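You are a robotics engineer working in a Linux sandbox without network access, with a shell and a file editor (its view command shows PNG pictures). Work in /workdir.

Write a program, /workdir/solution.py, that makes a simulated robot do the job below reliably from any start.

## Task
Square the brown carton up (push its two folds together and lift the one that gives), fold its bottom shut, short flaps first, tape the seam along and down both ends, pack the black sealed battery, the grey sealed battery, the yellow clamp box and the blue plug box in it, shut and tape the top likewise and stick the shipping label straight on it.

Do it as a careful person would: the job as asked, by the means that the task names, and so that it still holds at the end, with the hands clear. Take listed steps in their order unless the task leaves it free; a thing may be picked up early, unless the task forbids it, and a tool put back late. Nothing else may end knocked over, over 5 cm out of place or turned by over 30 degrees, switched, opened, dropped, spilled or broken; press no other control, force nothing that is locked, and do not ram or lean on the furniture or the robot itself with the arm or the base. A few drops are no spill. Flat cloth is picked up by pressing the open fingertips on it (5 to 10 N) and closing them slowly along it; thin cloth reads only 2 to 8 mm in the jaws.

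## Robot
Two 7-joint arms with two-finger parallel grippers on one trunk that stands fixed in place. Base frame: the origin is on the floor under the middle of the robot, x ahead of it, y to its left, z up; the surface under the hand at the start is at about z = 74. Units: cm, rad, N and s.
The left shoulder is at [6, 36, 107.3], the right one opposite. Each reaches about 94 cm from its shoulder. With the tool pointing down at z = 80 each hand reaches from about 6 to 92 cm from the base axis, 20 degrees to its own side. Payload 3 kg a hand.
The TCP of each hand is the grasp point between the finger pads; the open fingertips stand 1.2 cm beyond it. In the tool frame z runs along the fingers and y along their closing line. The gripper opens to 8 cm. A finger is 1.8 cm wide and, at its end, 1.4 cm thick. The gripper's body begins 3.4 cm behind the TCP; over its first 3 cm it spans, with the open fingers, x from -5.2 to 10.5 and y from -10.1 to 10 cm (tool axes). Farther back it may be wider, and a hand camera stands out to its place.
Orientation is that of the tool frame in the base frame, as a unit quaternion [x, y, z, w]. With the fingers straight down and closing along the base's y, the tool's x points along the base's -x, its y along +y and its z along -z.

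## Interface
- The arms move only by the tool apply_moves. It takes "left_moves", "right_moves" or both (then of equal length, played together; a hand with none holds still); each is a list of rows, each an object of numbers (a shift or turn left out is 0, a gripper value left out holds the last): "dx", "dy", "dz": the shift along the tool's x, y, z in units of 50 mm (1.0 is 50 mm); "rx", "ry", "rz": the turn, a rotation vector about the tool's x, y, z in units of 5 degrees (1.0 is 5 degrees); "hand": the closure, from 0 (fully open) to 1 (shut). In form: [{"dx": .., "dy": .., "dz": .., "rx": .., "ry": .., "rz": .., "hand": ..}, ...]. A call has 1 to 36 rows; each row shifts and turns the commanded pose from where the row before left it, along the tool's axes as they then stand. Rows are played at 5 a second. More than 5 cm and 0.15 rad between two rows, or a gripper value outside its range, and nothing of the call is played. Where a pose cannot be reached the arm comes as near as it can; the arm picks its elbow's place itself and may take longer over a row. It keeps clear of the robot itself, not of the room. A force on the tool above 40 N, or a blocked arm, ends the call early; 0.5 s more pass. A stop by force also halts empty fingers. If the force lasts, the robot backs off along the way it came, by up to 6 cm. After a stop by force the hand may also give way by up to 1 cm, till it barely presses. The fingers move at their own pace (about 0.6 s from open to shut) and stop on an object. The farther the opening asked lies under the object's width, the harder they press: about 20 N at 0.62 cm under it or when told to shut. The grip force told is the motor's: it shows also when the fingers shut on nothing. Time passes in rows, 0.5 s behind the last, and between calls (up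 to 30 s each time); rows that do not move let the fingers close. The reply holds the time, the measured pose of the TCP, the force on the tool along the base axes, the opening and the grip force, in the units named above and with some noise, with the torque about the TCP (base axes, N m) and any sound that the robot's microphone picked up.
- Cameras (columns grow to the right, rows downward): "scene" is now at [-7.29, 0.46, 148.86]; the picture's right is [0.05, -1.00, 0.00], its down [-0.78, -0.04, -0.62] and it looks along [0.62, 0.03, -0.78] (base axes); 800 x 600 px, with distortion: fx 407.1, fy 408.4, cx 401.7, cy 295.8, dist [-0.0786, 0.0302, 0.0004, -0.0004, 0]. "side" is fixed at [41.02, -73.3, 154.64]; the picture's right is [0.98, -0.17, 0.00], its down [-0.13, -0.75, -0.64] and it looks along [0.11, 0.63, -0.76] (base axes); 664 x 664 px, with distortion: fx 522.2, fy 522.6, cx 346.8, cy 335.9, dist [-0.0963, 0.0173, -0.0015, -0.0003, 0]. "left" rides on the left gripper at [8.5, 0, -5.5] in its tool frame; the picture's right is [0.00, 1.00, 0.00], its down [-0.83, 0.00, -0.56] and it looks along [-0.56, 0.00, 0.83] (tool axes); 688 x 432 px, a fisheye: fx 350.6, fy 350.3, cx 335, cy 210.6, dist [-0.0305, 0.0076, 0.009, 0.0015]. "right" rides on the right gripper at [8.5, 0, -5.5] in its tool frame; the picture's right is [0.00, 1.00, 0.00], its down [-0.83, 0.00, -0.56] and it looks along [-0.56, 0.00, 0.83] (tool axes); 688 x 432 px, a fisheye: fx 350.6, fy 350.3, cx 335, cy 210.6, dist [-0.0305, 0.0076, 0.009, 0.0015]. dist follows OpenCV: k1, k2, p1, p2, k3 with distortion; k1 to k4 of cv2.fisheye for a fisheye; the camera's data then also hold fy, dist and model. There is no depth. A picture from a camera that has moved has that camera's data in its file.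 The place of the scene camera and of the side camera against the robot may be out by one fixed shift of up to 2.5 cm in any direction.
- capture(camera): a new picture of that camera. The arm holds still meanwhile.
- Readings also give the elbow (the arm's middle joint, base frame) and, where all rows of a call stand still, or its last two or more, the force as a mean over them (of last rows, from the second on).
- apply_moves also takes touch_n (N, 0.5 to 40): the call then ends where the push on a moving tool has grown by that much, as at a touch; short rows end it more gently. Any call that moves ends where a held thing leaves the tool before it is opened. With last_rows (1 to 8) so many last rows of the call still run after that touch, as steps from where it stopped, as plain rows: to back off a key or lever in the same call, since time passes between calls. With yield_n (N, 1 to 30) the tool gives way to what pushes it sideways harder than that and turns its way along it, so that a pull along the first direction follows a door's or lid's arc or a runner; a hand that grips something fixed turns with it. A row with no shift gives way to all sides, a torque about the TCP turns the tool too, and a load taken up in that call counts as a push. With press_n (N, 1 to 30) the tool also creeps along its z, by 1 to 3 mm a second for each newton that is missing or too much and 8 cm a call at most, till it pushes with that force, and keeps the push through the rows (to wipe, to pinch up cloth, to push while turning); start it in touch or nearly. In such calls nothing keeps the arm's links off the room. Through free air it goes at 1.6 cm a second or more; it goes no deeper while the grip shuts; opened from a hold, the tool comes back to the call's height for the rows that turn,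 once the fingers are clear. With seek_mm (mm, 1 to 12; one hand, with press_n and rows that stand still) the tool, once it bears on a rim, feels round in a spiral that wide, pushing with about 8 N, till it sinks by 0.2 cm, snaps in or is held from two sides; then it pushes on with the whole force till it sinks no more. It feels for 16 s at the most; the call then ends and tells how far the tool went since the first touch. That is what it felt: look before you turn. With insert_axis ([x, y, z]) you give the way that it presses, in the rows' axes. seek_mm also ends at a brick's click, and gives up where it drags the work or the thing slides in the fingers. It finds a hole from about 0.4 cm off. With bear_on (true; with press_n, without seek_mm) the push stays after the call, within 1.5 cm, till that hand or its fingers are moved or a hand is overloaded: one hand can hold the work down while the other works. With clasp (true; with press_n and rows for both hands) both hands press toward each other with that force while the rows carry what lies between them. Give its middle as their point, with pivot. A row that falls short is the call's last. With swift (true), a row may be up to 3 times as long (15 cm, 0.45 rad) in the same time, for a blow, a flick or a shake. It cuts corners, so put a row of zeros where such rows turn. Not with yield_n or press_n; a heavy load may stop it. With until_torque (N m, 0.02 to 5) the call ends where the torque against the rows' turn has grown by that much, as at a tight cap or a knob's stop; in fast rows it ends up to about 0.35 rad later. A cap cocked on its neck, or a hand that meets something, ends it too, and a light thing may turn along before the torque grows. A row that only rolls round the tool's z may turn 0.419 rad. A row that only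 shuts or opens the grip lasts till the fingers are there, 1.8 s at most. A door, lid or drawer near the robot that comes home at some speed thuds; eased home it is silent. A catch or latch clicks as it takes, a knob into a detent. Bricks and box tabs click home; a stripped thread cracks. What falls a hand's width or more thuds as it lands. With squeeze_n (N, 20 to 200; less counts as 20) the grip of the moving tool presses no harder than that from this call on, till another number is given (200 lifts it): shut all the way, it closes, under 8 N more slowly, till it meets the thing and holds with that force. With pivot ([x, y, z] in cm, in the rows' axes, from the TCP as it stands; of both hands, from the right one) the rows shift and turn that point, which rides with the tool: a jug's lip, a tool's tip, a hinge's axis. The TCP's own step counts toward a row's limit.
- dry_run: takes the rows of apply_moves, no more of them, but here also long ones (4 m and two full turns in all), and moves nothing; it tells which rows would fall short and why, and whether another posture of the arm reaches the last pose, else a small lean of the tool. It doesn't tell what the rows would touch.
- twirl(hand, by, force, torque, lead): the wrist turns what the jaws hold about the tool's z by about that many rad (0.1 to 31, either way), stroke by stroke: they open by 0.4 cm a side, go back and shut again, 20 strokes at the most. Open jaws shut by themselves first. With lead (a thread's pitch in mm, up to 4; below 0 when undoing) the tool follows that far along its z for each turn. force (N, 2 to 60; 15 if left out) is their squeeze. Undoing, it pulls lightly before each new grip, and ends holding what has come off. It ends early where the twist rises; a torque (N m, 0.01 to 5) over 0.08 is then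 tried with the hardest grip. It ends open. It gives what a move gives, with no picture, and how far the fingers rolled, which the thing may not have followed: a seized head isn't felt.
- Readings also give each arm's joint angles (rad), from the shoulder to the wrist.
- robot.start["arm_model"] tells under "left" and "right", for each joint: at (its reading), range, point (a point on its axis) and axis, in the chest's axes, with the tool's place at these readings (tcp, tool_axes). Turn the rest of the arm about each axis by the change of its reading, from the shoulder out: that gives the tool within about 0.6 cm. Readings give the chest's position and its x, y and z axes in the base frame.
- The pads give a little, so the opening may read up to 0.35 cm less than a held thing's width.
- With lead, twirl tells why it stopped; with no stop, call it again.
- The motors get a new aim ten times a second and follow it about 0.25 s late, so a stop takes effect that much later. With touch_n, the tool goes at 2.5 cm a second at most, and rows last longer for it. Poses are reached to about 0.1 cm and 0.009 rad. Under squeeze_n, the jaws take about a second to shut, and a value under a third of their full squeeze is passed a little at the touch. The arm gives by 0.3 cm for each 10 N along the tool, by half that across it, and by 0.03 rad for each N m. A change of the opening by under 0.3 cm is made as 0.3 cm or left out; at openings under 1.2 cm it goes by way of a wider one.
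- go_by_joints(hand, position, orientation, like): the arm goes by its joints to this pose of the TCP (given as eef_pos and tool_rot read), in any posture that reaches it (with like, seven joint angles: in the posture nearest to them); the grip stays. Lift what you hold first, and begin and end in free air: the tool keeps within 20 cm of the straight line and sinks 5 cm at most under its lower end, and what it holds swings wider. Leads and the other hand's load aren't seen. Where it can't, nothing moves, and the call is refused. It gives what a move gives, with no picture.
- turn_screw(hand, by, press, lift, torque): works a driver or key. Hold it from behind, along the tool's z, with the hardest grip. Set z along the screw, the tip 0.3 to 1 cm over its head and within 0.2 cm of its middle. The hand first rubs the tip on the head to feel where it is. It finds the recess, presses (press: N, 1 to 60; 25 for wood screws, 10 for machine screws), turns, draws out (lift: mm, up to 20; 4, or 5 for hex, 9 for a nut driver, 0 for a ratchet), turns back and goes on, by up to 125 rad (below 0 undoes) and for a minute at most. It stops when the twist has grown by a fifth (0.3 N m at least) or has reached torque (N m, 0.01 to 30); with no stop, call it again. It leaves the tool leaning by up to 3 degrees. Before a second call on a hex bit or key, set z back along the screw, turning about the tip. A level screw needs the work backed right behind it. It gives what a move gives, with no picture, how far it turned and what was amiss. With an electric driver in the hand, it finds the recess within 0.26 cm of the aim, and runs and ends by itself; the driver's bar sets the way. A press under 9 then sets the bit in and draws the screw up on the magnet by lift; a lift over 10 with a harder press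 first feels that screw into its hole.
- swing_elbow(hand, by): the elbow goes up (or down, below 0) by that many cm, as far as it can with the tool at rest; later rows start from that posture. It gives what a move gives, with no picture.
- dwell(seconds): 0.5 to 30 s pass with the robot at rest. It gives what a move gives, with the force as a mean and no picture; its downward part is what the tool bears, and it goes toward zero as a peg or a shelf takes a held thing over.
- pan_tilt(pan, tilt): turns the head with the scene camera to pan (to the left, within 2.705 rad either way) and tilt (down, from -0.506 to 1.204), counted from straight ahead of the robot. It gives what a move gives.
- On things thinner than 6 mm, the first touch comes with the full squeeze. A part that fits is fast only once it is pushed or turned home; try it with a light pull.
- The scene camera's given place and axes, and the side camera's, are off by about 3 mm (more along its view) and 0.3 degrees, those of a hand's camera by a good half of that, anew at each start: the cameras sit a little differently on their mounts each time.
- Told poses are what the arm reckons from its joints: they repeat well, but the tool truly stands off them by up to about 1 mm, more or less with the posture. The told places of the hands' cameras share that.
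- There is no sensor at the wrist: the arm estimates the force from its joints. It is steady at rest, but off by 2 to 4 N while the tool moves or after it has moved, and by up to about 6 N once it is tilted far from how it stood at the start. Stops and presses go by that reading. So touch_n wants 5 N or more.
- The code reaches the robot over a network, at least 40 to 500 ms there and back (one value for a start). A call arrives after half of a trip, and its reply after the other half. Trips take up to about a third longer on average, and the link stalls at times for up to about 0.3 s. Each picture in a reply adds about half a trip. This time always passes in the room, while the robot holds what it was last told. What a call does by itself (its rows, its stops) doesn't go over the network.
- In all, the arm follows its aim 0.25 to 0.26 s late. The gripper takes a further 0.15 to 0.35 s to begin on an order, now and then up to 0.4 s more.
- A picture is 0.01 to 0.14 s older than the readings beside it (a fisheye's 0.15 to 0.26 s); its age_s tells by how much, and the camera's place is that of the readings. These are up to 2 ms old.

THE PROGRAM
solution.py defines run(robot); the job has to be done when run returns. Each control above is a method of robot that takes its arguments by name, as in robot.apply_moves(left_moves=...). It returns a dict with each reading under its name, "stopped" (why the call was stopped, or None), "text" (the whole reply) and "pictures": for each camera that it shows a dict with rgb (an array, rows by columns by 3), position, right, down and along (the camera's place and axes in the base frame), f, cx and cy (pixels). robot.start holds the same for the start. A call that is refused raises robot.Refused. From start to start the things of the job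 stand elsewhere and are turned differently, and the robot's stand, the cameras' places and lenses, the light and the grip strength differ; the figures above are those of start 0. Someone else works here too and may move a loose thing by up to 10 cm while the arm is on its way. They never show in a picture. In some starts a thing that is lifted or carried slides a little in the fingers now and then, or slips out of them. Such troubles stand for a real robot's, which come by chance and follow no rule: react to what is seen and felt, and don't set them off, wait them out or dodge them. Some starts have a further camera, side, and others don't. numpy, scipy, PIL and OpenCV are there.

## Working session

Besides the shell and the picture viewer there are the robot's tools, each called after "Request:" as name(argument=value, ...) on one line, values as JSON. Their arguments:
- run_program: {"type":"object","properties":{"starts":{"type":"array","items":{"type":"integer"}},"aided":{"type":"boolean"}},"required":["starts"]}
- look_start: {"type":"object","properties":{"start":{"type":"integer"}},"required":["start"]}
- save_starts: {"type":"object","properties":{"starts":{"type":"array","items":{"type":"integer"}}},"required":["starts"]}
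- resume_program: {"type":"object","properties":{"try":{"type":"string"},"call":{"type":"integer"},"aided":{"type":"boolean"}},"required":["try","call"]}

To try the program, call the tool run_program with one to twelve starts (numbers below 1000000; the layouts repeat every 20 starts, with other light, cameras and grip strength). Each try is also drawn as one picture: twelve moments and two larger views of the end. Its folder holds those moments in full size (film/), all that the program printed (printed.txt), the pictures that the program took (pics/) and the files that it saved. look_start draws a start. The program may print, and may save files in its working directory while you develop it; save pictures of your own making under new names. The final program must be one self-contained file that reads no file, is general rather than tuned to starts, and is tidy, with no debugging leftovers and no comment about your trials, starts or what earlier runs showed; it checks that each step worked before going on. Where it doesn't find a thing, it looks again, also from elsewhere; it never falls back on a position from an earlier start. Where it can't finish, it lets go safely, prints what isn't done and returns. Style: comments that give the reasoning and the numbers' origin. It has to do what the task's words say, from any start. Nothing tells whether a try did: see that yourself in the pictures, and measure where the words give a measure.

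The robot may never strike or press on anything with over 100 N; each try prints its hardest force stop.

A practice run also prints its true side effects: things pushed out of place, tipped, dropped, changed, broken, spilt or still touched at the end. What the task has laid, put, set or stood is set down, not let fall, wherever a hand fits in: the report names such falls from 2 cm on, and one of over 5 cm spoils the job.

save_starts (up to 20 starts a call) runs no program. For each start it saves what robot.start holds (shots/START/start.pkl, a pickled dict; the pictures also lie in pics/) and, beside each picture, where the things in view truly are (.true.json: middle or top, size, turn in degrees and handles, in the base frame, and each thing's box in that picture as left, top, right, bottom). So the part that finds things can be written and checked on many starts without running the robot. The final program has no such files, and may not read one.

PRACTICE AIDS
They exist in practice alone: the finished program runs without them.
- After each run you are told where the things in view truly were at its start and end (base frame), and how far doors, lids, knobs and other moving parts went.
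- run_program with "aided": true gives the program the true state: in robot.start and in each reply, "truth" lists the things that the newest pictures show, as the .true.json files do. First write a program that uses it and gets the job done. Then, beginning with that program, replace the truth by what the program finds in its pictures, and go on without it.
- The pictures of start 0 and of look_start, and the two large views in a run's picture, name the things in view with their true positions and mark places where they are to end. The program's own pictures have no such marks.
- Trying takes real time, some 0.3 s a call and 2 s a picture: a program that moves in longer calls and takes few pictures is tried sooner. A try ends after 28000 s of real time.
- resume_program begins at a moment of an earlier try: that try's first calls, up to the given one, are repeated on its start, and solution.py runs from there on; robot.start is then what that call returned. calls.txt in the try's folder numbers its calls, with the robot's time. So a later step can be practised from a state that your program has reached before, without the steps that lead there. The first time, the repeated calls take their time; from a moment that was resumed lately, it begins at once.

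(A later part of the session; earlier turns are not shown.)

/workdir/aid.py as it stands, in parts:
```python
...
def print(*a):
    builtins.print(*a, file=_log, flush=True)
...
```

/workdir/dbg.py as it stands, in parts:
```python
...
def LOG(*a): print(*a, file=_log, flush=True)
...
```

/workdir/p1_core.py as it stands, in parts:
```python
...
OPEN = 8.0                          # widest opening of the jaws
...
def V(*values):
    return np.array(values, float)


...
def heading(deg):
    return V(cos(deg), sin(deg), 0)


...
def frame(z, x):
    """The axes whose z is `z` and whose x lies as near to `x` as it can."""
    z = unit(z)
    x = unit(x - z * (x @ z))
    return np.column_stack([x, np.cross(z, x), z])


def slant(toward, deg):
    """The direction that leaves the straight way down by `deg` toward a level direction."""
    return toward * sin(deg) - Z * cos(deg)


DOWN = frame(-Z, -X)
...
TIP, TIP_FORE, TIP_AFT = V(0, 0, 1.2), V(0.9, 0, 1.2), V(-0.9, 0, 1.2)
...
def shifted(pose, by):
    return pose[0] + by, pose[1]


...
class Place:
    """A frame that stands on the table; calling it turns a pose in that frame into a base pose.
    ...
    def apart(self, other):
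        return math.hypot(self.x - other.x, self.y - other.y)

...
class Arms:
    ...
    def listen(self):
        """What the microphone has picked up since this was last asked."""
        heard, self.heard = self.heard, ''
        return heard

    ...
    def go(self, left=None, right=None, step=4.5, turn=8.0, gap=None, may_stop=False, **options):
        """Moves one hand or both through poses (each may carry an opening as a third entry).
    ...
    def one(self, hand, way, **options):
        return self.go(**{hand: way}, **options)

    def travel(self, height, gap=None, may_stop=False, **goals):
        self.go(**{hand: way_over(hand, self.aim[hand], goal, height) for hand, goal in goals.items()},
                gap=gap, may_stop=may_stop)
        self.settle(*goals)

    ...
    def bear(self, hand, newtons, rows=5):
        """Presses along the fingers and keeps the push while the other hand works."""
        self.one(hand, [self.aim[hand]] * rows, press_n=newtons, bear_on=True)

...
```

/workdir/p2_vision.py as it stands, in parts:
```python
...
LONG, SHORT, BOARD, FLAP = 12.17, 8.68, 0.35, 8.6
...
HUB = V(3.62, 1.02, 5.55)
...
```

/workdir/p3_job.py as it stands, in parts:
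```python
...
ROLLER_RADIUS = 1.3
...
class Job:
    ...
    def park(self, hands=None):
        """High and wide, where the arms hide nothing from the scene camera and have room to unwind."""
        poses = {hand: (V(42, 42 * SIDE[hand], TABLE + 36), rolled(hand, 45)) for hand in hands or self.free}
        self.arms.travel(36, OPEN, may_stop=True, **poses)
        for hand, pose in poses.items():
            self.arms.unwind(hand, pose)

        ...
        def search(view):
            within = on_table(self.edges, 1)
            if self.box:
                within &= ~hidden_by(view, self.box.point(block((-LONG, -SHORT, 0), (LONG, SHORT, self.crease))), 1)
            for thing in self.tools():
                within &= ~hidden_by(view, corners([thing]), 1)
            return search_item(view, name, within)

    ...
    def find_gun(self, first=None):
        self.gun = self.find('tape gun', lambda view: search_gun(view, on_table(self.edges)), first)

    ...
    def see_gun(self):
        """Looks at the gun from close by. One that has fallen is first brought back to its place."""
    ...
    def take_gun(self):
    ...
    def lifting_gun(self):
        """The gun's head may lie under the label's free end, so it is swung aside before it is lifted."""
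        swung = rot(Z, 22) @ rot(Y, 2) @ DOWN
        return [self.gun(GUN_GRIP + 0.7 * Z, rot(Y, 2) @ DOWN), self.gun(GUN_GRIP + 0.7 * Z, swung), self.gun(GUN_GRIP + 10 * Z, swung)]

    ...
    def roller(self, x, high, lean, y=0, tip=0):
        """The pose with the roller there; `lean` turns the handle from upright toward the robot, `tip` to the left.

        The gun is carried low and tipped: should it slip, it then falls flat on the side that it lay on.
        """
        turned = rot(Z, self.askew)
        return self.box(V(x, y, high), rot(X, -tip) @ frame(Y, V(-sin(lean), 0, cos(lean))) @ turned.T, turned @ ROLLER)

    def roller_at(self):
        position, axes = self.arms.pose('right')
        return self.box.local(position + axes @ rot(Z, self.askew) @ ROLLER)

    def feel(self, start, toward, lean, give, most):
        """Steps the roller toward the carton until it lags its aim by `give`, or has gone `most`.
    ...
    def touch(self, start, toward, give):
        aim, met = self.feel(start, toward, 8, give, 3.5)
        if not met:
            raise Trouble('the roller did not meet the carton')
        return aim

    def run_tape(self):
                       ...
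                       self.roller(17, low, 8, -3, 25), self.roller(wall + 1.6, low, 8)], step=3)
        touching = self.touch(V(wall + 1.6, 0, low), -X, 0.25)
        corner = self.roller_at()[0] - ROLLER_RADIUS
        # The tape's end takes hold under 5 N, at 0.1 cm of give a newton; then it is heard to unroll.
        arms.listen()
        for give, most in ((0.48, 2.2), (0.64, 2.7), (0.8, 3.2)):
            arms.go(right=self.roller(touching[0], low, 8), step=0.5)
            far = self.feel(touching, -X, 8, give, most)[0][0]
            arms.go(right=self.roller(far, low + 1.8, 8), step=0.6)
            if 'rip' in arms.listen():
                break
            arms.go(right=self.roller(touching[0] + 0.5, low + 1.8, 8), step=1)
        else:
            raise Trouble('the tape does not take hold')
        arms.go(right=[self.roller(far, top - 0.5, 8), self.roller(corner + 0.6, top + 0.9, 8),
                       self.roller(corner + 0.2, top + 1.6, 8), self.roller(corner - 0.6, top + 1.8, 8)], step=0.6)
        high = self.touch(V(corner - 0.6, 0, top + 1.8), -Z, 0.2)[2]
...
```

```bash
cd /workdir && for r in 088_start32 088_start37 088_start36; do echo "## $r"; awk '/=== STEP 4/{p=1} p' runs/$r/log.txt | grep -E "rip|snap|thud|TROUBLE|> feel|!!" | sed -E 's/ [fkrl][bt]=-?[0-9]+//g; s/ J\[[^ ]*//; s/ +$//; s/B\[[^ ]* //; s/np\.//; s/array//g; s/ +/ /g' | cut -c1-140 | head -42; done
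```

```text
## 088_start32
 > feel (([13.32, 0. , 11.82]), True_, ([13.64, 0.17, 11.75]))
 > feel (([11.9 , 0. , 11.82]), True_, ([12.85, -0.02, 11.79]))
 > feel (([11.09, 0. , 11.82]), True_, ([12.08, -0.06, 11.8 ]))
 > feel (([11.25, 0. , 11.82]), True_, ([12.27, -0.17, 11.83]))
TROUBLE Trouble('the tape does not take hold') ['attempt:104', 'once:975', 'run_tape:904']
 > feel (([13.26, 0. , 11.82]), True_, ([13.55, -0.1 , 11.69]))
 > feel (([12.06, 0. , 11.82]), True_, ([12.86, -0.22, 11.73]))
 > feel (([11.61, 0. , 11.82]), True_, ([12.56, -0.18, 11.64]))
 > feel (([10.36, 0. , 11.82]), True_, ([11.43, -0.2 , 11.72]))
TROUBLE Trouble('the tape does not take hold') ['attempt:104', 'once:975', 'run_tape:904']
 > feel (([13.58, 0. , 11.82]), True_, ([13.8 , 0.1 , 11.87]))
 > feel (([12.6 , 0. , 11.82]), True_, ([13.3 , 0.02, 11.9 ]))
 545.9 run_tape:899 R[60.2,7.1,105.0] F[6,-3,-7] g2.2/34N Gh[-0.1,0.0,0.1]/-6/t90 w=89 rip
 549.5 run_tape:905 R[59.3,7.2,112.0] F[1,-3,-6] g2.2/34N Gh[-0.1,-0.1,0.1]/-5/t90 rip
 551.8 feel:865 R[59.3,7.2,111.4] F[0,-4,4] g2.2/34N Gh[-0.2,-0.1,0.1]/-5/t90 rip
 > feel (([11.9 , 0. , 19.77]), True_, ([11.73, 0.09, 20.14]))
 554.9 run_tape:908 R[51.0,8.2,111.4] F[2,-3,4] g2.2/34N Gh[-0.1,-0.1,0.0]/-4/t90 rip, rip
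 568.5 run_tape:916 R[27.1,10.7,107.7] F[1,-2,3] g2.2/34N Gh[-0.1,0.0,0.0]/-6/t90 w=89 rip, rip, rip, rip
 572.6 run_tape:916 R[18.7,11.6,101.7] F[1,-2,-5] g2.2/33N Gh[-0.1,-0.1,0.1]/-6/t90 w=89 rip
 575.8 feel:865 R[19.4,11.5,102.0] F[-4,-3,-5] g2.2/34N Gh[-0.1,-0.1,0.0]/-6/t90 w=89 rip
 > feel (([-13.13, 0. , 18.02]), True_, ([-13.59, 0.11, 17.79]))
 578.1 end_tape:938 R[20.0,11.5,96.8] F[-2,-2,-5] g2.2/34N w=89 rip
 581.3 end_tape:943 R[24.8,10.9,101.3] F[-2,-3,-7] g2.2/33N snap
 597.5 return_gun:824 R[38.4,-47.4,77.0] F[0,-1,-2] g2.2/33N Gh[-0.1,-0.0,0.1]/36/t0 w=89 !! row 3 (right hand): TOUCH
TROUBLE Trouble('the tape does not lie along the whole seam and down both ends') ['attempt:104', 'once:979']
 > feel (([13.58, 0. , 11.82]), True_, ([1.376e+01, 1.000e-02, 1.183e+01]))
 > feel (([12.4 , 0. , 11.82]), True_, ([13.11, -0.12, 11.85]))
 > feel (([12.01, 0. , 11.82]), True_, ([12.78, -0.13, 11.77]))
 > feel (([10.75, 0. , 11.82]), True_, ([11.65, -0.09, 11.86]))
TROUBLE Trouble('the tape does not take hold') ['tape:989', 'attempt:108', 'once:975', 'run_tape:904']
 713.0 return_gun:824 R[38.5,-47.5,76.9] F[-1,0,-2] g2.2/33N Gh[-0.6,0.0,-0.0]/35/t0 w=89 !! row 3 (right hand): TOUCH
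## 088_start37
 > feel (([13.12, 0. , 11.82]), True_, ([13.5 , -0.03, 11.81]))
 > feel (([12.33, 0. , 11.82]), True_, ([13.2 , -0.12, 11.9 ]))
 > feel (([11.05, 0. , 11.82]), True_, ([12.14, -0.19, 11.84]))
 > feel (([ 9.92, 0. , 11.82]), False_, ([10.96, -0.08, 11.91]))
TROUBLE Trouble('the tape does not take hold') ['attempt:104', 'once:975', 'run_tape:904']
 > feel (([13.27, 0. , 11.82]), True_, ([13.44, -0.08, 11.77]))
 > feel (([12.49, 0. , 11.82]), True_, ([13.15, -0.18, 11.8 ]))
 > feel (([11.82, 0. , 11.82]), True_, ([12.63, -0.18, 11.78]))
 > feel (([10.87, 0. , 11.82]), True_, ([11.85, -0.22, 11.87]))
TROUBLE Trouble('the tape does not take hold') ['attempt:104', 'once:975', 'run_tape:904']
 > feel (([13.18, 0. , 11.82]), True_, ([ 1.353e+01, -1.000e-02, 1.174e+01]))
 > feel (([12.2 , 0. , 11.82]), True_, ([13.04, -0.16, 11.79]))
 > feel (([11.06, 0. , 11.82]), True_, ([12. , -0.14, 11.78]))
 > feel (([ 9.98, 0. , 11.82]), True_, ([11.04, -0.09, 11.83]))
TROUBLE Trouble('the tape does not take hold') ['attempt:104', 'once:975', 'run_tape:904']
 > feel (([13.15, 0. , 11.82]), True_, ([13.54, -0.07, 11.84]))
 > feel (([12.57, 0. , 11.82]), True_, ([13.42, -0.14, 11.9 ]))
 604.9 run_tape:902 R[63.7,7.9,104.9] F[2,3,-9] g2.2/35N Gh[0.0,-0.1,0.1]/-6/t90 w=89 rip
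 > feel (([12.01, 0. , 11.82]), True_, ([12.98, -0.2 , 11.85]))
 613.5 run_tape:905 R[61.7,8.1,111.9] F[4,2,-9] g2.2/35N Gh[-0.1,-0.1,0.1]/-1/t91 rip
 615.1 feel:865 R[61.6,8.1,111.4] F[4,2,-5] g2.2/35N rip
 > feel (([11.64, 0. , 19.85]), True_, ([11.54, -0.03, 20.1 ]))
 618.9 run_tape:908 R[53.6,8.9,111.4] F[5,1,2] g2.2/35N rip, rip
 632.8 run_tape:916 R[29.6,11.2,107.6] F[2,2,-1] g2.2/34N Gh[-0.0,0.1,0.1]/-5/t90 w=89 rip, rip, rip, rip, rip
 636.8 run_tape:916 R[21.0,12.1,101.6] F[3,2,-7] g2.2/34N Gh[-0.1,-0.1,0.1]/-6/t90 w=89 rip
 639.9 feel:865 R[21.9,12.0,102.0] F[-3,3,-8] g2.2/35N Gh[-0.1,-0.1,0.1]/-6/t90 w=89 rip
 > feel (([-13.15, 0. , 18.02]), True_, ([-13.55, -0.04, 17.72]))
 643.0 end_tape:938 R[22.6,12.0,96.8] F[-2,2,-8] g2.2/35N w=89 rip
 653.4 end_tape:948 R[30.3,-0.6,95.3] F[1,2,-6] g2.2/34N snap
TROUBLE Trouble('a pose is out of reach') ['once:976', 'return_gun:822', 'go:1192', 'go:-563']
## 088_start36
 > feel (([13.39, 0. , 11.82]), True_, ([13.7 , -0.06, 11.95]))
 > feel (([12.16, 0. , 11.82]), True_, ([13. , -0.25, 11.93]))
 > feel (([10.94, 0. , 11.82]), True_, ([11.88, -0.17, 12.01]))
 > feel (([10.4 , 0. , 11.82]), True_, ([11.36, -0.09, 12.04]))
TROUBLE Trouble('the tape does not take hold') ['attempt:104', 'once:975', 'run_tape:904']
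 451.9 slide_gun:745 R[60.1,-23.7,80.7] F[-2,1,-1] g5.0 !! row 11 (right hand): TOUCH
 454.4 slide_gun:747 R[59.7,-24.2,80.7] F[-4,2,-1] g5.0 G[58.5,-27.3,76.9]/47/t0 w=89 !! row 10 (right hand): the force on the tool passed i
 468.6 slide_gun:745 R[60.1,-24.1,80.7] F[-1,2,0] g5.0 !! row 10 (right hand): TOUCH
 471.6 slide_gun:747 R[59.1,-25.2,80.7] F[-2,1,0] g5.0 G[58.4,-28.3,76.9]/53/t0 w=89 !! row 12 (right hand): the force on the tool passed it
 488.1 slide_gun:745 R[59.6,-24.9,80.7] F[-2,0,0] g5.0 G[58.4,-28.4,76.9]/53/t0 w=89 !! row 10 (right hand): TOUCH
 495.6 slide_gun:747 R[52.1,-32.6,80.7] F[-1,2,-1] g5.0 G[55.0,-33.1,76.9]/136/t0 !! row 34 (right hand): the force on the tool passed its l
 509.8 slide_gun:745 R[51.6,-31.4,80.7] F[-1,0,-2] g5.0 G[55.1,-33.1,76.9]/136/t0 !! row 11 (right hand): TOUCH
 515.6 slide_gun:747 R[50.8,-32.4,80.7] F[-2,-0,-1] g5.0 G[50.8,-36.3,76.9]/72/t0 !! row 26 (right hand): the force on the tool passed its l
 527.6 slide_gun:745 R[51.0,-32.7,80.7] F[-0,1,1] g5.0 G[50.9,-36.3,76.9]/72/t0 !! row 11 (right hand): TOUCH
 532.3 slide_gun:747 R[50.1,-33.6,80.7] F[-2,0,-2] g5.0 G[49.1,-36.9,76.9]/58/t0 !! row 20 (right hand): the force on the tool passed its li
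 > feel (([13.45, 0. , 11.82]), True_, ([13.66, -0.06, 11.77]))
 > feel (([12.27, 0. , 11.82]), True_, ([12.98, -0.16, 11.74]))
 > feel (([11.71, 0. , 11.82]), True_, ([12.52, -0.09, 11.78]))
 > feel (([10.25, 0. , 11.82]), False_, ([11.19, -0.03, 11.86]))
TROUBLE Trouble('the tape does not take hold') ['attempt:104', 'once:975', 'run_tape:904']
 > feel (([13.45, 0. , 11.82]), True_, ([13.77, -0.13, 11.91]))
 > feel (([11.84, 0. , 11.82]), True_, ([12.71, -0.18, 11.9 ]))
 > feel (([11.73, 0. , 11.82]), True_, ([12.62, -0.2 , 11.83]))
 > feel (([10.92, 0. , 11.82]), True_, ([11.93, -0.21, 11.9 ]))
TROUBLE Trouble('the tape does not take hold') ['attempt:104', 'once:975', 'run_tape:904']
 > feel (([13.4 , 0. , 11.82]), True_, ([13.76, 0.03, 11.81]))
 > feel (([12.17, 0. , 11.82]), True_, ([13.01, -0.12, 11.73]))
 > feel (([10.93, 0. , 11.82]), True_, ([11.89, -0.1 , 11.81]))
 > feel (([10.2 , 0. , 11.82]), False_, ([11.19, -0.06, 11.82]))
TROUBLE Trouble('the tape does not take hold') ['tape:989', 'attempt:108', 'once:975', 'run_tape:904']
```

```bash
cd /workdir && cat > x3.py <<'E'
def experiment(j,a):
    arms, box, top = a, j.box, j.crease + 1.5 * BOARD
    j.park(); j.take_gun()
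    wall = LONG + BOARD / 2 + ROLLER_RADIUS
    def on_both_flaps(high):
        return box(V(-7.5, 0, top + high), frame(slant(heading(-52), 33), -heading(-52)), TIP_FORE)
    arms.travel(top + 12, OPEN, left=on_both_flaps(7))
    arms.go(left=on_both_flaps(0.3), step=0.8)
    arms.bear('left', 16)
    low=top-7; j.askew=0
    arms.go(right=j.lifting_gun(), step=1.6, turn=6)
    arms.go(right=[j.roller(15, 12, 40, -32, 55), j.roller(17, low + 5, 20, -22, 50), j.roller(17, low + 1, 8, -12, 40),
                       j.roller(17, low, 8, -3, 25), j.roller(wall + 1.6, low, 8)], step=3)
    touching = j.touch(V(wall + 1.6, 0, low), -X, 0.25)
    arms.go(right=j.roller(touching[0], low, 8), step=0.5)
    far = j.feel(touching, -X, 8, .48, 2.2)[0][0]
    for k in range(1,14):
        arms.go(right=j.roller(far, low + .5*k, 8), step=0.6)
        LOG('STROKE',.5*k,np.round(j.roller_at(),2),arms.listen())
E
./mk x=x3.py 088_start39 4
```

```text
try 088_start39 call 151
```

Request:
resume_program(try="088_start39", call=151, aided=true)

```text
start 39: the program ran to its end; ended at 447 s after 37 calls; force stops 0; side effects: pk carton back bottom is still touched; pk carton front bottom is still touched; pk gun is still touched; picture: runs/089_start39/film.png
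truly, at the start (base frame, cm): brown carton middle [38.3, 12.3, 74.2], turned -77.0 degrees; black sealed battery middle [52.1, 34.6, 76.9], turned 65.0 degrees; brown carton inside top [33.9, 11.2, 82.8], turned -77.0 degrees; grey sealed battery middle [34.8, 32.5, 76.9], turned 175.0 degrees; yellow clamp box middle [68.0, 11.7, 76.0], turned -94.0 degrees; blue plug box middle [67.2, 30.7, 76.2], turned 131.0 degrees; shipping label middle [67.2, -30.6, 81.5], turned -94.0 degrees; brown carton back top flap middle [51.4, -2.1, 75.2], turned to 0.0 degrees (shut 90.0, open 0.0); brown carton right top flap middle [51.8, -5.6, 74.5], turned to -0.0 degrees (shut 90.0, open 0.0); brown carton back wall middle [42.2, -4.3, 75.2], turned to 178.0 degrees (shut 90.0, open 0.0); brown carton right wall middle [43.0, -7.7, 74.5], turned to 2.0 degrees (shut 90.0, open 0.0); brown carton front top flap middle [47.4, 14.4, 74.2], turned to 0.0 degrees (shut 90.0, open 0.0); brown carton back bottom flap middle [33.1, -6.4, 75.2], turned to 0.0 degrees (shut 90.0, open 0.0); brown carton left top flap middle [46.2, 17.8, 74.9], turned to 0.0 degrees (shut 90.0, open 0.0); brown carton right bottom flap middle [34.3, -9.8, 74.5], turned to -0.0 degrees (shut 90.0, open 0.0); brown carton left wall middle [37.5, 15.7, 74.9], turned to 2.0 degrees (shut 90.0, open 0.0)
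truly, at the end (base frame, cm): brown carton middle [52.1, 16.2, 87.6], turned 180.0 degrees; black sealed battery middle [71.0, 41.8, 76.9], turned 90.0 degrees; brown carton inside top [52.0, 7.5, 92.1], turned 180.0 degrees; grey sealed battery middle [76.0, 33.4, 76.9], turned 90.0 degrees; yellow clamp box middle [53.3, 50.1, 76.0], turned 0.0 degrees; blue plug box middle [62.3, 50.0, 76.2], turned -180.0 degrees; shipping label middle [67.2, -30.6, 81.5], turned -94.0 degrees; brown carton right bottom flap middle [43.9, 7.5, 92.3], turned to 90.0 degrees (shut 90.0, open 0.0); red tape gun middle [67.6, 7.0, 107.1], turned -3.0 degrees; brown carton back bottom flap middle [51.5, 3.2, 92.7], turned to 90.3 degrees (shut 90.0, open 0.0); brown carton right wall middle [39.6, 7.6, 87.6], turned to 88.2 degrees (shut 90.0, open 0.0); brown carton front bottom flap middle [52.1, 11.9, 92.7], turned to 90.3 degrees (shut 90.0, open 0.0); brown carton back wall middle [51.5, -1.2, 87.6], turned to 91.8 degrees (shut 90.0, open 0.0); brown carton left bottom flap middle [59.6, 7.6, 92.3], turned to 90.0 degrees (shut 90.0, open 0.0); brown carton right top flap middle [39.6, 7.6, 78.6], turned to 0.0 degrees (shut 90.0, open 0.0); brown carton back top flap middle [51.5, -1.0, 78.3], turned to 2.5 degrees (shut 90.0, open 0.0)
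truly, parts that move: brown carton back top flap turns from 90 (shut) to 0 (open) degrees: 0 at the start, -0.1 to 2.7 on the way, 2.5 at the end; brown carton right top flap turns from 90 (shut) to 0 (open) degrees: -0 at the start, -0 to -0 on the way, 0 at the end; brown carton back wall turns from 90 (shut) to 0 (open) degrees: 178 at the start, 45 to 178 on the way, 91.8 at the end; brown carton right wall turns from 90 (shut) to 0 (open) degrees: 2 at the start, 2 to 135 on the way, 88.2 at the end; brown carton front top flap turns from 90 (shut) to 0 (open) degrees: 0 at the start, 0 to 3.7 on the way, 1.5 at the end; brown carton back bottom flap turns from 90 (shut) to 0 (open) degrees: 0 at the start, -63.4 to 90.3 on the way, 90.3 at the end; brown carton left top flap turns from 90 (shut) to 0 (open) degrees: 0 at the start, 0 to 0.3 on the way, 0.2 at the end; brown carton right bottom flap turns from 90 (shut) to 0 (open) degrees: -0 at the start, -0 to 114.4 on the way, 90 at the end
```

```bash
cd /workdir && grep -E "STROKE|feel " runs/089*/log.txt | cut -c1-120; echo; awk '/=== STEP 4/{p=1} p' runs/088_start36/log.txt | sed -E 's/ [fkrl][bt]=-?[0-9]+//g; s/ J\[[^ ]*//; s/ +$//; s/B\[[^ ]* //' | cut -c1-150 | awk '/TROUBLE/{p=1} p' | head -34; ls runs/088_start39/film | head -20
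```

```text
       > feel (array([13.15,  0.  , 11.82]), np.True_, array([13.42,  0.03, 11.82]))
       > feel (array([12.37,  0.  , 11.82]), np.True_, array([13.22, -0.03, 11.81]))
STROKE 0.5 [13.17 -0.1  12.29]                          
STROKE 1.0 [13.11 -0.13 12.77]  
STROKE 1.5 [13.11 -0.13 13.23]  
STROKE 2.0 [13.12 -0.15 13.75]  rip
STROKE 2.5 [13.07 -0.09 14.31]  
STROKE 3.0 [13.09 -0.17 14.83]  
STROKE 3.5 [13.08 -0.08 15.29]  rip
STROKE 4.0 [13.09 -0.15 15.78]  
STROKE 4.5 [13.06 -0.11 16.31]  
STROKE 5.0 [13.11 -0.17 16.81]  
STROKE 5.5 [13.09 -0.08 17.29]  rip
STROKE 6.0 [13.08 -0.15 17.75]  
STROKE 6.5 [13.06 -0.16 18.31]  

TROUBLE Trouble('the tape does not take hold') ['attempt:104', 'once:975', 'run_tape:904']
 410.4 let_go:96 L[44.5,6.7,94.4] F[-6,-1,17] g8.0 R[66.3,7.1,105.0] F[1,2,-4] g2.2/32N w=88
 411.7 let_go:97 L[42.8,9.3,98.8] F[0,-2,0] g8.0 w=89
 414.8 park:121 L[42.2,42.0,109.4] F[1,-0,2] g8.0 w=89
 422.2 return_gun:822 R[48.5,-38.8,86.9] F[-1,2,-2] g2.4/32N Gh[-11.9,-3.9,5.1]/41/t21
 425.1 return_gun:823 R[48.4,-38.8,77.5] F[-7,0,-4] g2.3/31N Gh[-12.3,2.0,-0.1]/44/t1
 426.4 return_gun:824 R[48.4,-38.8,77.0] F[-7,-4,1] g2.3/31N Gh[-12.2,2.1,0.1]/44/t0
 428.5 return_gun:825 L[42.2,42.0,109.4] F[1,-0,1] g8.0 R[48.4,-38.9,77.1] F[-2,2,-3] g3.6 G[58.3,-26.9,76.9]/44/t0
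 430.4 return_gun:827 R[47.6,-39.5,89.0] F[-1,0,-2] g3.6
 431.7 let_go:96 L[42.2,42.0,109.4] F[-0,0,0] g8.0 R[47.6,-39.5,89.0] F[-1,0,-2] g6.1 B[50.8,8.1,92.1]/177
 432.9 let_go:97 R[47.5,-39.5,94.9] F[-1,1,-2] g6.1 B[50.8,8.1,92.1]/177
 435.0 park:121 R[42.1,-42.0,109.9] F[-1,0,-0] g8.0
 437.7 watch:131 L[45.0,24.8,114.3] F[-2,-1,-1] g8.0 R[44.9,-10.5,114.5] F[-2,0,-4] g8.0 w=89
 437.7 watch:133 PIC ['left']
 437.7 watch:133 PIC ['right']
       > refine [51.   8.  -2.8 -0.2 52.2 53.3 89.  89. ] fit 0.83
       > see_box ((51.0, 8.0, -2.8 deg), array([52., 53., 89., 89.]), 'w=89')
 441.1 park:121 L[42.1,42.0,110.0] F[-2,-0,1] g8.0 R[42.0,-42.0,109.9] F[-2,2,-1] g8.0 B[50.8,8.1,92.1]/177
 441.1 look_aroun:138 PIC ['scene']
       > find_gun ((58.2, -26.9, 44.3 deg), 1, '[58.3, -26.9, 76.9] 44.0 t0')
 443.2 park:121 L[42.0,42.0,110.0] F[-3,0,1] g8.0 R[42.1,-42.0,110.0] F[-1,1,-2] g8.0
 448.7 slide_gun:744 R[60.1,-23.5,83.3] F[0,-1,-1] g5.0 G[58.3,-26.9,76.9]/44/t0 w=89
 451.9 slide_gun:745 R[60.1,-23.7,80.7] F[-2,1,-1] g5.0   !! row 11 (right hand): TOUCH
 454.4 slide_gun:747 R[59.7,-24.2,80.7] F[-4,2,-1] g5.0 G[58.5,-27.3,76.9]/47/t0 w=89  !! row 10 (right hand): the force on the tool passed its limit 
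 455.5 slide_gun:748 R[59.7,-24.3,83.6] F[-1,0,-2] g5.0
 460.0 park:121 L[42.0,42.0,110.0] F[-1,-1,1] g8.0 R[42.1,-42.0,109.9] F[-2,-0,-0] g8.0 B[50.8,8.1,92.1]/177
 460.0 look_aroun:138 PIC ['scene']
       > find_gun ((58.4, -27.4, 46.7 deg), 1, '[58.5, -27.3, 76.9] 47.0 t0')
 465.7 slide_gun:744 R[60.0,-24.0,83.2] F[-1,-0,-2] g5.0 G[58.5,-27.3,76.9]/47/t0 w=89
 468.6 slide_gun:745 R[60.1,-24.1,80.7] F[-1,2,0] g5.0   !! row 10 (right hand): TOUCH
 471.6 slide_gun:747 R[59.1,-25.2,80.7] F[-2,1,0] g5.0 G[58.4,-28.3,76.9]/53/t0 w=89  !! row 12 (right hand): the force on the tool passed its limit a
 472.7 slide_gun:748 R[59.2,-25.1,83.7] F[-2,-0,-3] g5.0
 476.7 park:121 L[42.0,42.0,110.0] F[-1,-1,1] g8.0 R[42.1,-42.0,110.0] F[0,2,-0] g8.0 B[50.8,8.1,92.1]/177
 478.6 park:123 L[42.0,42.0,110.0] F[-1,-2,1] g8.0 R[42.0,-42.0,110.0] F[-2,0,-2] g8.0
00_0s.png
01_39s.png
02_63s.png
03_98s.png
04_145s.png
05_181s.png
06_272s.png
07_340s.png
08_469s.png
09_620s.png
10_677s.png
11_770s.png
```

```bash
cd /workdir && sed -i 's/low + 1\.8, 8)/low + 2.6, 8)/' p3_job.py && grep -c "low + 2.6" p3_job.py; for d in runs/07[0-9]* runs/088*; do grep -H "left the tool" $d/log.txt | sed -E 's/runs\///; s/\/log.txt//; s/ [fkrl][bt]=-?[0-9]+//g; s/B\[[^ ]* //; s/ +/ /g; s/\(right hand\)|\(left hand\)//; s/: the held.*//' | cut -c1-150; done; python3 - <<'E'
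import glob,re
for d in sorted(glob.glob('runs/07*')+glob.glob('runs/088*')):
    last=None
    for l in open(d+'/log.txt'):
        m=re.search(r'Gh\[([-\d.]+),([-\d.]+),([-\d.]+)\]',l)
        if 'take_gun' in l: last=None; continue
        if m:
            v=[float(x) for x in m.groups()]
            if last and max(abs(a-b) for a,b in zip(v,last))>0.7: print(d[5:],l.split()[0],l.split()[1],last,'->',v, re.search(r'g\d\.\d(/\d+N)? (?!R)',l).group(0))
            last=v
E
```

```text
2
072_start4: 468.1 run_tape:818 L[49.8,27.7,101.8] F[-0,0,-2] g8.0 R[55.7,-14.5,111.3] F[-3,-1,-3] g0.0 Gh[-26.6,-4.4,1.8]/175/t67 w=89 thud !! row 12 
072_start4:TROUBLE Trouble('stopped in row 12 
075_start10: 72.7 pick:296 L[52.7,14.8,86.0] F[2,1,0] g0.0 !! row 4 
075_start10: 663.3 run_tape:795 R[54.0,-46.8,85.0] F[1,-2,-2] g0.0 Gh[0.1,-0.8,11.9]/-13/t0 !! row 21 
075_start10:FAILED Trouble('stopped in row 21 
075_start10:TROUBLE Trouble('stopped in row 21 
075_start9: 816.6 run_tape:795 R[40.7,-25.4,89.0] F[-1,-1,0] g0.0 w=88 !! row 29 
075_start9:TROUBLE Trouble('stopped in row 29 
079_start18: 22.6 pick:299 L[67.4,37.3,85.4] F[1,-1,-1] g4.0 !! row 4 
079_start18: 34.6 pick:299 L[67.4,37.4,85.6] F[-0,0,-1] g4.6 !! row 4 
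088_start39: 663.6 return_gun:823 R[43.7,-36.9,81.8] F[1,-0,-1] g0.0 Gh[0.6,-2.3,4.9]/59/t0 !! row 5 
072_start4 468.1 run_tape:818 [-0.1, -0.1, 0.1] -> [-26.6, -4.4, 1.8] g0.0 
075_start10 663.3 run_tape:795 [-0.0, 0.0, 0.1] -> [0.1, -0.8, 11.9] g0.0 
088_start24 377.6 return_gun:822 [-1.0, -0.0, 0.2] -> [-0.8, -0.1, 1.3] g2.2/22N 
088_start24 380.4 return_gun:823 [-0.8, -0.1, 1.3] -> [-1.1, -0.1, 0.2] g2.2/22N 
088_start24 546.3 run_tape:902 [-0.5, 0.7, 0.1] -> [-1.1, -0.1, 0.1] g2.2/22N 
088_start24 558.7 return_gun:822 [-1.1, -0.1, 0.1] -> [-0.9, -0.0, 1.3] g2.2/22N 
088_start24 561.4 return_gun:823 [-0.9, -0.0, 1.3] -> [-1.2, -0.1, 0.1] g2.2/22N 
088_start24 635.2 run_tape:902 [-0.5, 0.7, 0.2] -> [-1.1, -0.1, 0.3] g2.2/22N 
088_start24 647.7 return_gun:822 [-1.1, -0.1, 0.3] -> [-0.9, -0.1, 1.4] g2.2/21N 
088_start24 650.6 return_gun:823 [-0.9, -0.1, 1.4] -> [-1.3, -0.1, 0.1] g2.2/21N 
088_start34 480.4 return_gun:822 [-1.2, -0.1, 0.1] -> [-0.8, -0.1, 1.4] g2.2/21N 
088_start34 483.6 return_gun:823 [-0.8, -0.1, 1.4] -> [-1.2, -0.1, 0.2] g2.2/21N 
088_start34 582.2 run_tape:902 [-0.4, 0.5, 0.1] -> [-1.1, -0.1, 0.1] g2.2/20N 
088_start34 596.4 return_gun:822 [-1.1, -0.1, 0.1] -> [-0.9, -0.1, 1.0] g2.2/20N 
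088_start34 599.5 return_gun:823 [-0.9, -0.1, 1.0] -> [-1.1, -0.1, 0.1] g2.2/20N 
088_start36 422.2 return_gun:822 [-0.8, -0.1, 0.1] -> [-11.9, -3.9, 5.1] g2.4/32N 
088_start36 425.1 return_gun:823 [-11.9, -3.9, 5.1] -> [-12.3, 2.0, -0.1] g2.3/31N 
088_start36 602.5 run_tape:902 [-0.1, 0.5, -0.1] -> [-0.8, -0.1, -0.0] g2.2/31N 
088_start39 663.6 return_gun:823 [-0.3, -0.2, 0.1] -> [0.6, -2.3, 4.9] g0.0 
```

```bash
cd /workdir && cat > x3.py <<'E'
def experiment(j,a):
    j.park(); j.home=None; j.see_gun()
    home=j.gun
    for mode in ('p14','p8','d.3','d.5','d.5w'):
        g=j.gun; back=g.apart(home)>5
        goal=home if back else Place(home.x-6,home.y+10,home.yaw-50)
        route=[Place(*(g.origin*(1-t)+goal.origin*t)[:2],g.yaw+(goal.yaw-g.yaw)*t) for t in np.linspace(0,1,13)]
        poses=[p(HUB,DOWN,TIP) for p in route]
        gap=7 if 'w' in mode else 5
        a.travel(20,gap,right=shifted(poses[0],2.5*Z))
        a.one('right', shifted(poses[0], -0.5 * Z), step=0.3, touch_n=8)
        touch = a.aim['right'][0] - poses[0][0]
        LOG('MODE',mode,touch,goal)
        if mode[0]=='p':
            for part in (poses[:1]*5,poses[:1]*5,poses[:4],poses[4:8],poses[8:]):
                if a.one('right',[shifted(p,touch) for p in part],step=1.5,turn=4,press_n=float(mode[1:]),may_stop=True): break
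        else:
            for part in (poses[:1]*3,poses[:4],poses[4:8],poses[8:]):
                if a.one('right',[shifted(p,touch-float(mode[1:3])*Z) for p in part],step=1.5,turn=4,may_stop=True): break
        a.one('right', shifted(a.aim['right'], 3 * Z), step=1.5)
        j.find_gun()
E
./mk x=x3.py 088_start39 4
```

```text
try 088_start39 call 151
```

Request:
resume_program(try="088_start39", call=151, aided=true)

```text
start 39: the program ran to its end; ended at 487 s after 47 calls; force stops 3, the hardest at 40 N; side effects: none; picture: runs/090_start39/film.png
truly, at the start (base frame, cm): brown carton middle [38.3, 12.3, 74.2], turned -77.0 degrees; black sealed battery middle [52.1, 34.6, 76.9], turned 65.0 degrees; brown carton inside top [33.9, 11.2, 82.8], turned -77.0 degrees; grey sealed battery middle [34.8, 32.5, 76.9], turned 175.0 degrees; yellow clamp box middle [68.0, 11.7, 76.0], turned -94.0 degrees; blue plug box middle [67.2, 30.7, 76.2], turned 131.0 degrees; shipping label middle [67.2, -30.6, 81.5], turned -94.0 degrees; brown carton back top flap middle [51.4, -2.1, 75.2], turned to 0.0 degrees (shut 90.0, open 0.0); brown carton right top flap middle [51.8, -5.6, 74.5], turned to -0.0 degrees (shut 90.0, open 0.0); brown carton back wall middle [42.2, -4.3, 75.2], turned to 178.0 degrees (shut 90.0, open 0.0); brown carton right wall middle [43.0, -7.7, 74.5], turned to 2.0 degrees (shut 90.0, open 0.0); brown carton front top flap middle [47.4, 14.4, 74.2], turned to 0.0 degrees (shut 90.0, open 0.0); brown carton back bottom flap middle [33.1, -6.4, 75.2], turned to 0.0 degrees (shut 90.0, open 0.0); brown carton left top flap middle [46.2, 17.8, 74.9], turned to 0.0 degrees (shut 90.0, open 0.0); brown carton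 right bottom flap middle [34.3, -9.8, 74.5], turned to -0.0 degrees (shut 90.0, open 0.0); brown carton left wall middle [37.5, 15.7, 74.9], turned to 2.0 degrees (shut 90.0, open 0.0)
truly, at the end (base frame, cm): brown carton middle [52.0, 16.1, 87.6], turned 179.0 degrees; black sealed battery middle [71.0, 41.8, 76.9], turned 90.0 degrees; brown carton inside top [51.9, 7.5, 92.1], turned 179.0 degrees; grey sealed battery middle [76.0, 33.4, 76.9], turned 90.0 degrees; yellow clamp box middle [53.3, 50.1, 76.0], turned 0.0 degrees; blue plug box middle [62.3, 50.0, 76.2], turned -180.0 degrees; shipping label middle [67.2, -30.6, 81.5], turned -94.0 degrees; brown carton front bottom flap middle [51.9, 12.7, 95.3], turned to 53.0 degrees (shut 90.0, open 0.0); red tape gun middle [44.7, -33.7, 76.9], turned 28.0 degrees; brown carton right bottom flap middle [43.8, 7.4, 92.4], turned to 88.6 degrees (shut 90.0, open 0.0); brown carton right wall middle [39.5, 7.6, 87.6], turned to 88.4 degrees (shut 90.0, open 0.0); brown carton front top flap middle [52.0, 16.0, 78.3], turned to 1.5 degrees (shut 90.0, open 0.0); brown carton left bottom flap middle [59.5, 7.5, 92.4], turned to 88.6 degrees (shut 90.0, open 0.0); brown carton back bottom flap middle [51.4, 2.2, 95.4], turned to 51.3 degrees (shut 90.0, open 0.0); label feeder middle [69.7, -30.7, 77.7], turned -94.0 degrees
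truly, parts that move: brown carton back top flap turns from 90 (shut) to 0 (open) degrees: 0 at the start, 0 to 1.2 on the way, 1.2 at the end; brown carton right top flap turns from 90 (shut) to 0 (open) degrees: -0 at the start, -0 to -0 on the way, 0 at the end; brown carton back wall turns from 90 (shut) to 0 (open) degrees: 178 at the start, 91.6 to 178 on the way, 91.6 at the end; brown carton right wall turns from 90 (shut) to 0 (open) degrees: 2 at the start, 2 to 88.4 on the way, 88.4 at the end; brown carton front top flap turns from 90 (shut) to 0 (open) degrees: 0 at the start, 0 to 1.5 on the way, 1.5 at the end; brown carton back bottom flap turns from 90 (shut) to 0 (open) degrees: 0 at the start, 0 to 51.3 on the way, 51.3 at the end; brown carton left top flap turns from 90 (shut) to 0 (open) degrees: 0 at the start, 0 to 0 on the way, 0 at the end; brown carton right bottom flap turns from 90 (shut) to 0 (open) degrees: -0 at the start, -0 to 88.6 on the way, 88.6 at the end
```

```bash
cd /workdir && ./lq 090 150 | grep -vE "park|PIC"
```

```text
 394.6 see_gun:780 R[40.5,-38.8,96.6] F[-1,-1,-1] g8.0 G[45.3,-33.5,76.9]/30/t0
 398.0 experiment:1283 R[47.8,-31.2,83.3] F[1,-2,0] g5.0 G[45.3,-33.5,76.9]/30/t0
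 401.4 experiment:1284 R[47.9,-31.3,80.6] F[1,-0,-1] g5.0   !! row 11 (right hand): TOUCH
MODE p14 [ 0.05896508 -0.0468387  -0.17      ] (39.2, -23.9, -19.9 deg)
 403.2 experiment:1289 R[47.9,-31.3,80.6] F[-1,-1,14] g4.9
 405.0 experiment:1289 R[47.9,-31.3,80.6] F[-2,-1,14] g4.9
 407.2 experiment:1289 R[47.0,-29.5,80.6] F[0,-5,13] g5.0 G[44.1,-31.3,76.9]/19/t0
 409.6 experiment:1289 R[45.4,-26.9,80.6] F[1,-5,14] g5.0 G[42.1,-27.8,76.9]/3/t0
 412.6 experiment:1289 R[43.0,-24.2,80.6] F[5,-5,14] g5.0 G[39.6,-23.9,76.9]/-18/t0
 413.8 experiment:1293 R[42.8,-24.3,83.1] F[1,-0,-1] g5.0
       > find_gun ((40.0, -24.1, -17.3 deg), 1, '[39.6, -23.9, 76.9] -18.0 t0')
 422.4 experiment:1283 R[43.8,-24.2,83.3] F[0,-1,-1] g5.0 G[39.6,-23.9,76.9]/-18/t0
 425.5 experiment:1284 R[43.8,-24.2,80.6] F[-1,-3,1] g4.9   !! row 11 (right hand): TOUCH
MODE p8 [-0.03504438 -0.04758614 -0.15      ] (45.2, -33.9, 30.1 deg)
 427.3 experiment:1289 R[43.8,-24.2,80.6] F[-2,-3,8] g5.0 G[39.7,-23.9,76.9]/-18/t0
 429.1 experiment:1289 R[43.8,-24.2,80.6] F[-1,-1,10] g5.0
 430.8 experiment:1289 R[45.0,-26.0,80.6] F[1,1,2] g4.9 G[40.8,-26.0,76.9]/-9/t0
 432.3 experiment:1289 R[45.6,-27.1,80.6] F[0,-1,1] g5.0 G[41.4,-27.2,76.9]/-4/t0  !! row 4 (right hand): the force on the tool passed its limit at 40
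 433.5 experiment:1293 R[45.6,-27.1,83.6] F[2,-1,-2] g5.0
       > find_gun ((41.9, -27.3, -3.9 deg), 1, '[41.4, -27.2, 76.9] -4.0 t0')
 441.3 experiment:1283 R[45.5,-26.6,83.3] F[-0,-0,-1] g5.0 G[41.4,-27.2,76.9]/-4/t0
 444.6 experiment:1284 R[45.6,-26.6,80.6] F[1,-1,-0] g5.0   !! row 11 (right hand): TOUCH
MODE d.3 [ 0.03654007 -0.05823367 -0.13      ] (45.2, -33.9, 30.1 deg)
 446.0 experiment:1292 R[45.6,-26.6,80.6] F[-0,-2,7] g5.0
 447.4 experiment:1292 R[45.8,-26.7,80.6] F[2,-1,-1] g5.0 G[41.5,-27.2,76.9]/-4/t0  !! row 3 (right hand): the force on the tool passed its limit at 4
 448.6 experiment:1293 R[45.7,-26.7,83.6] F[0,-0,-2] g5.0
       > find_gun ((41.9, -27.4, -3.9 deg), 1, '[41.5, -27.2, 76.9] -4.0 t0')
 456.6 experiment:1283 R[45.6,-26.6,83.3] F[0,-1,-1] g5.0 G[41.5,-27.2,76.9]/-4/t0
 459.8 experiment:1284 R[45.7,-26.5,80.6] F[1,-0,-1] g5.0   !! row 11 (right hand): TOUCH
MODE d.5 [ 0.04939715  0.05254911 -0.16      ] (45.2, -33.9, 30.1 deg)
 461.2 experiment:1292 R[45.7,-26.5,80.6] F[-4,-2,13] g5.0
 462.9 experiment:1292 R[46.4,-27.6,80.6] F[-2,1,12] g5.0 G[42.3,-28.4,76.9]/2/t0
 464.2 experiment:1292 R[46.7,-28.0,80.6] F[-1,-1,-0] g5.0 G[42.6,-29.0,76.9]/5/t0  !! row 3 (right hand): the force on the tool passed its limit at 4
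 465.4 experiment:1293 R[46.6,-28.0,83.6] F[2,0,-1] g5.0
       > find_gun ((43.1, -29.1, 5.0 deg), 1, '[42.6, -29.0, 76.9] 5.0 t0')
 472.8 experiment:1283 R[46.5,-27.7,83.3] F[0,-1,-1] g7.0 G[42.6,-29.0,76.9]/5/t0
 476.0 experiment:1284 R[46.6,-27.9,80.6] F[-1,-1,-0] g7.0   !! row 11 (right hand): TOUCH
MODE d.5w [ 0.00810831 -0.07351626 -0.16      ] (45.2, -33.9, 30.1 deg)
 477.4 experiment:1292 R[46.6,-27.9,80.6] F[-5,-2,13] g7.0
 479.0 experiment:1292 R[47.0,-28.6,80.6] F[-2,4,11] g6.9 G[43.2,-30.1,76.9]/11/t0
 480.6 experiment:1292 R[47.4,-29.8,80.6] F[-2,2,11] g6.9 G[43.9,-31.8,76.9]/19/t0
 482.5 experiment:1292 R[48.0,-31.2,80.6] F[1,1,10] g7.0 G[44.8,-33.7,76.9]/28/t0
 483.7 experiment:1293 R[47.8,-31.3,83.1] F[0,0,-2] g7.0 G[44.7,-33.7,76.9]/28/t0
       > find_gun ((45.1, -33.9, 28.7 deg), 1, '[44.7, -33.7, 76.9] 28.0 t0')
```

```bash
cd /workdir && cat > x3.py <<'E'
def experiment(j,a):
    j.park(); j.home=None; j.see_gun()
    home=j.gun
    for gap in (7,7,7,7,7.8,7.8,7.8,7.8,6.2,6.2):
        g=j.gun; back=g.apart(home)>5
        goal=home if back else Place(home.x-6,home.y+10,home.yaw-50)
        route=[Place(*(g.origin*(1-t)+goal.origin*t)[:2],g.yaw+(goal.yaw-g.yaw)*t) for t in np.linspace(0,1,13)]
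        poses=[p(HUB,DOWN,TIP) for p in route]
        a.travel(20,gap,right=shifted(poses[0],2.5*Z))
        a.one('right', shifted(poses[0], -0.5 * Z), step=0.3, touch_n=8)
        touch = a.aim['right'][0] - poses[0][0]
        LOG('MODE',gap,touch,goal)
        a.one('right',[shifted(p,touch) for p in poses[:1]*4+poses],step=1.5,turn=4,press_n=14,may_stop=True)
        a.one('right', shifted(a.aim['right'], 3 * Z), step=1.5)
        j.find_gun()
E
./mk x=x3.py 088_start39 4
```

```text
try 088_start39 call 151
```

Request:
resume_program(try="088_start39", call=151, aided=true)

```text
start 39: the program ran to its end; ended at 575 s after 65 calls; force stops 3, the hardest at 40 N; side effects: none; picture: runs/091_start39/film.png
truly, at the start (base frame, cm): brown carton middle [38.3, 12.3, 74.2], turned -77.0 degrees; black sealed battery middle [52.1, 34.6, 76.9], turned 65.0 degrees; brown carton inside top [33.9, 11.2, 82.8], turned -77.0 degrees; grey sealed battery middle [34.8, 32.5, 76.9], turned 175.0 degrees; yellow clamp box middle [68.0, 11.7, 76.0], turned -94.0 degrees; blue plug box middle [67.2, 30.7, 76.2], turned 131.0 degrees; shipping label middle [67.2, -30.6, 81.5], turned -94.0 degrees; brown carton back top flap middle [51.4, -2.1, 75.2], turned to 0.0 degrees (shut 90.0, open 0.0); brown carton right top flap middle [51.8, -5.6, 74.5], turned to -0.0 degrees (shut 90.0, open 0.0); brown carton back wall middle [42.2, -4.3, 75.2], turned to 178.0 degrees (shut 90.0, open 0.0); brown carton right wall middle [43.0, -7.7, 74.5], turned to 2.0 degrees (shut 90.0, open 0.0); brown carton front top flap middle [47.4, 14.4, 74.2], turned to 0.0 degrees (shut 90.0, open 0.0); brown carton back bottom flap middle [33.1, -6.4,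 75.2], turned to 0.0 degrees (shut 90.0, open 0.0); brown carton left top flap middle [46.2, 17.8, 74.9], turned to 0.0 degrees (shut 90.0, open 0.0); brown carton right bottom flap middle [34.3, -9.8, 74.5], turned to -0.0 degrees (shut 90.0, open 0.0); brown carton left wall middle [37.5, 15.7, 74.9], turned to 2.0 degrees (shut 90.0, open 0.0)
truly, at the end (base frame, cm): brown carton middle [52.0, 16.1, 87.6], turned 179.0 degrees; black sealed battery middle [71.0, 41.8, 76.9], turned 90.0 degrees; brown carton inside top [51.9, 7.5, 92.1], turned 179.0 degrees; grey sealed battery middle [76.0, 33.4, 76.9], turned 90.0 degrees; yellow clamp box middle [53.3, 50.1, 76.0], turned 0.0 degrees; blue plug box middle [62.3, 50.0, 76.2], turned -180.0 degrees; shipping label middle [67.2, -30.6, 81.5], turned -94.0 degrees; brown carton front bottom flap middle [51.9, 12.7, 95.3], turned to 53.0 degrees (shut 90.0, open 0.0); red tape gun middle [39.0, -23.7, 76.9], turned -19.0 degrees; brown carton right bottom flap middle [43.8, 7.4, 92.4], turned to 88.6 degrees (shut 90.0, open 0.0); brown carton right wall middle [39.5, 7.6, 87.6], turned to 88.4 degrees (shut 90.0, open 0.0); brown carton front top flap middle [52.0, 16.0, 78.3], turned to 1.5 degrees (shut 90.0, open 0.0); brown carton left bottom flap middle [59.5, 7.5, 92.4], turned to 88.6 degrees (shut 90.0, open 0.0); brown carton back bottom flap middle [51.4, 2.2, 95.4], turned to 51.3 degrees (shut 90.0, open 0.0); label feeder middle [69.7, -30.7, 77.7], turned -94.0 degrees
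truly, parts that move: brown carton back top flap turns from 90 (shut) to 0 (open) degrees: 0 at the start, 0 to 1.2 on the way, 1.2 at the end; brown carton right top flap turns from 90 (shut) to 0 (open) degrees: -0 at the start, -0 to -0 on the way, 0 at the end; brown carton back wall turns from 90 (shut) to 0 (open) degrees: 178 at the start, 91.6 to 178 on the way, 91.6 at the end; brown carton right wall turns from 90 (shut) to 0 (open) degrees: 2 at the start, 2 to 88.4 on the way, 88.4 at the end; brown carton front top flap turns from 90 (shut) to 0 (open) degrees: 0 at the start, 0 to 1.5 on the way, 1.5 at the end; brown carton back bottom flap turns from 90 (shut) to 0 (open) degrees: 0 at the start, 0 to 51.3 on the way, 51.3 at the end; brown carton left top flap turns from 90 (shut) to 0 (open) degrees: 0 at the start, 0 to 0 on the way, 0 at the end; brown carton right bottom flap turns from 90 (shut) to 0 (open) degrees: -0 at the start, -0 to 88.6 on the way, 88.6 at the end
```

```bash
cd /workdir && ./lq 091 150 | grep -E "MODE|1287"
```

```text
MODE 7 [-0.05111203 -0.10325495 -0.16      ] (39.2, -23.9, -19.9 deg)
 409.0 experiment:1287 R[42.8,-24.3,83.0] F[1,-0,-1] g7.0
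MODE 7 [ 0.07748896 -0.01024786 -0.15      ] (45.2, -33.9, 30.1 deg)
 429.4 experiment:1287 R[48.0,-31.1,83.5] F[0,-1,-1] g7.0
MODE 7 [-0.00550133 -0.03591116 -0.14      ] (39.2, -23.9, -19.9 deg)
 445.3 experiment:1287 R[42.9,-24.2,82.9] F[1,-1,-2] g7.0
MODE 7 [-0.10344467 -0.03252403 -0.16      ] (45.2, -33.9, 30.1 deg)
 465.5 experiment:1287 R[47.6,-31.2,82.9] F[1,-2,-0] g7.0
MODE 7.8 [ 0.07242849 -0.03292904 -0.15      ] (39.2, -23.9, -19.9 deg)
 480.7 experiment:1287 R[43.0,-24.2,83.0] F[1,-2,-1] g8.0
MODE 7.8 [-0.08966196  0.02123996 -0.13      ] (45.2, -33.9, 30.1 deg)
 500.5 experiment:1287 R[47.7,-31.2,82.9] F[-2,0,-1] g8.0 G[44.8,-33.9,76.9]/28/t0
MODE 7.8 [ 0.03853586 -0.02998308 -0.15      ] (39.2, -23.9, -19.9 deg)
 518.2 experiment:1287 R[42.9,-24.3,83.0] F[-1,-1,-1] g8.0 G[39.2,-23.5,76.9]/-20/t0
MODE 7.8 [ 0.07878068  0.07702903 -0.13      ] (45.2, -33.9, 30.1 deg)
 532.6 experiment:1287 R[43.5,-23.8,83.5] F[0,-1,-2] g8.0
MODE 6.2 [ 0.02725708  0.03321533 -0.1       ] (45.2, -33.9, 30.1 deg)
 554.3 experiment:1287 R[47.3,-29.8,83.6] F[0,-0,-2] g6.2
MODE 6.2 [ 0.08583162 -0.04431612 -0.13      ] (39.2, -23.9, -19.9 deg)
 570.3 experiment:1287 R[43.0,-24.3,83.0] F[-0,-0,-3] g6.2 G[39.0,-23.7,76.9]/-19/t0
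```

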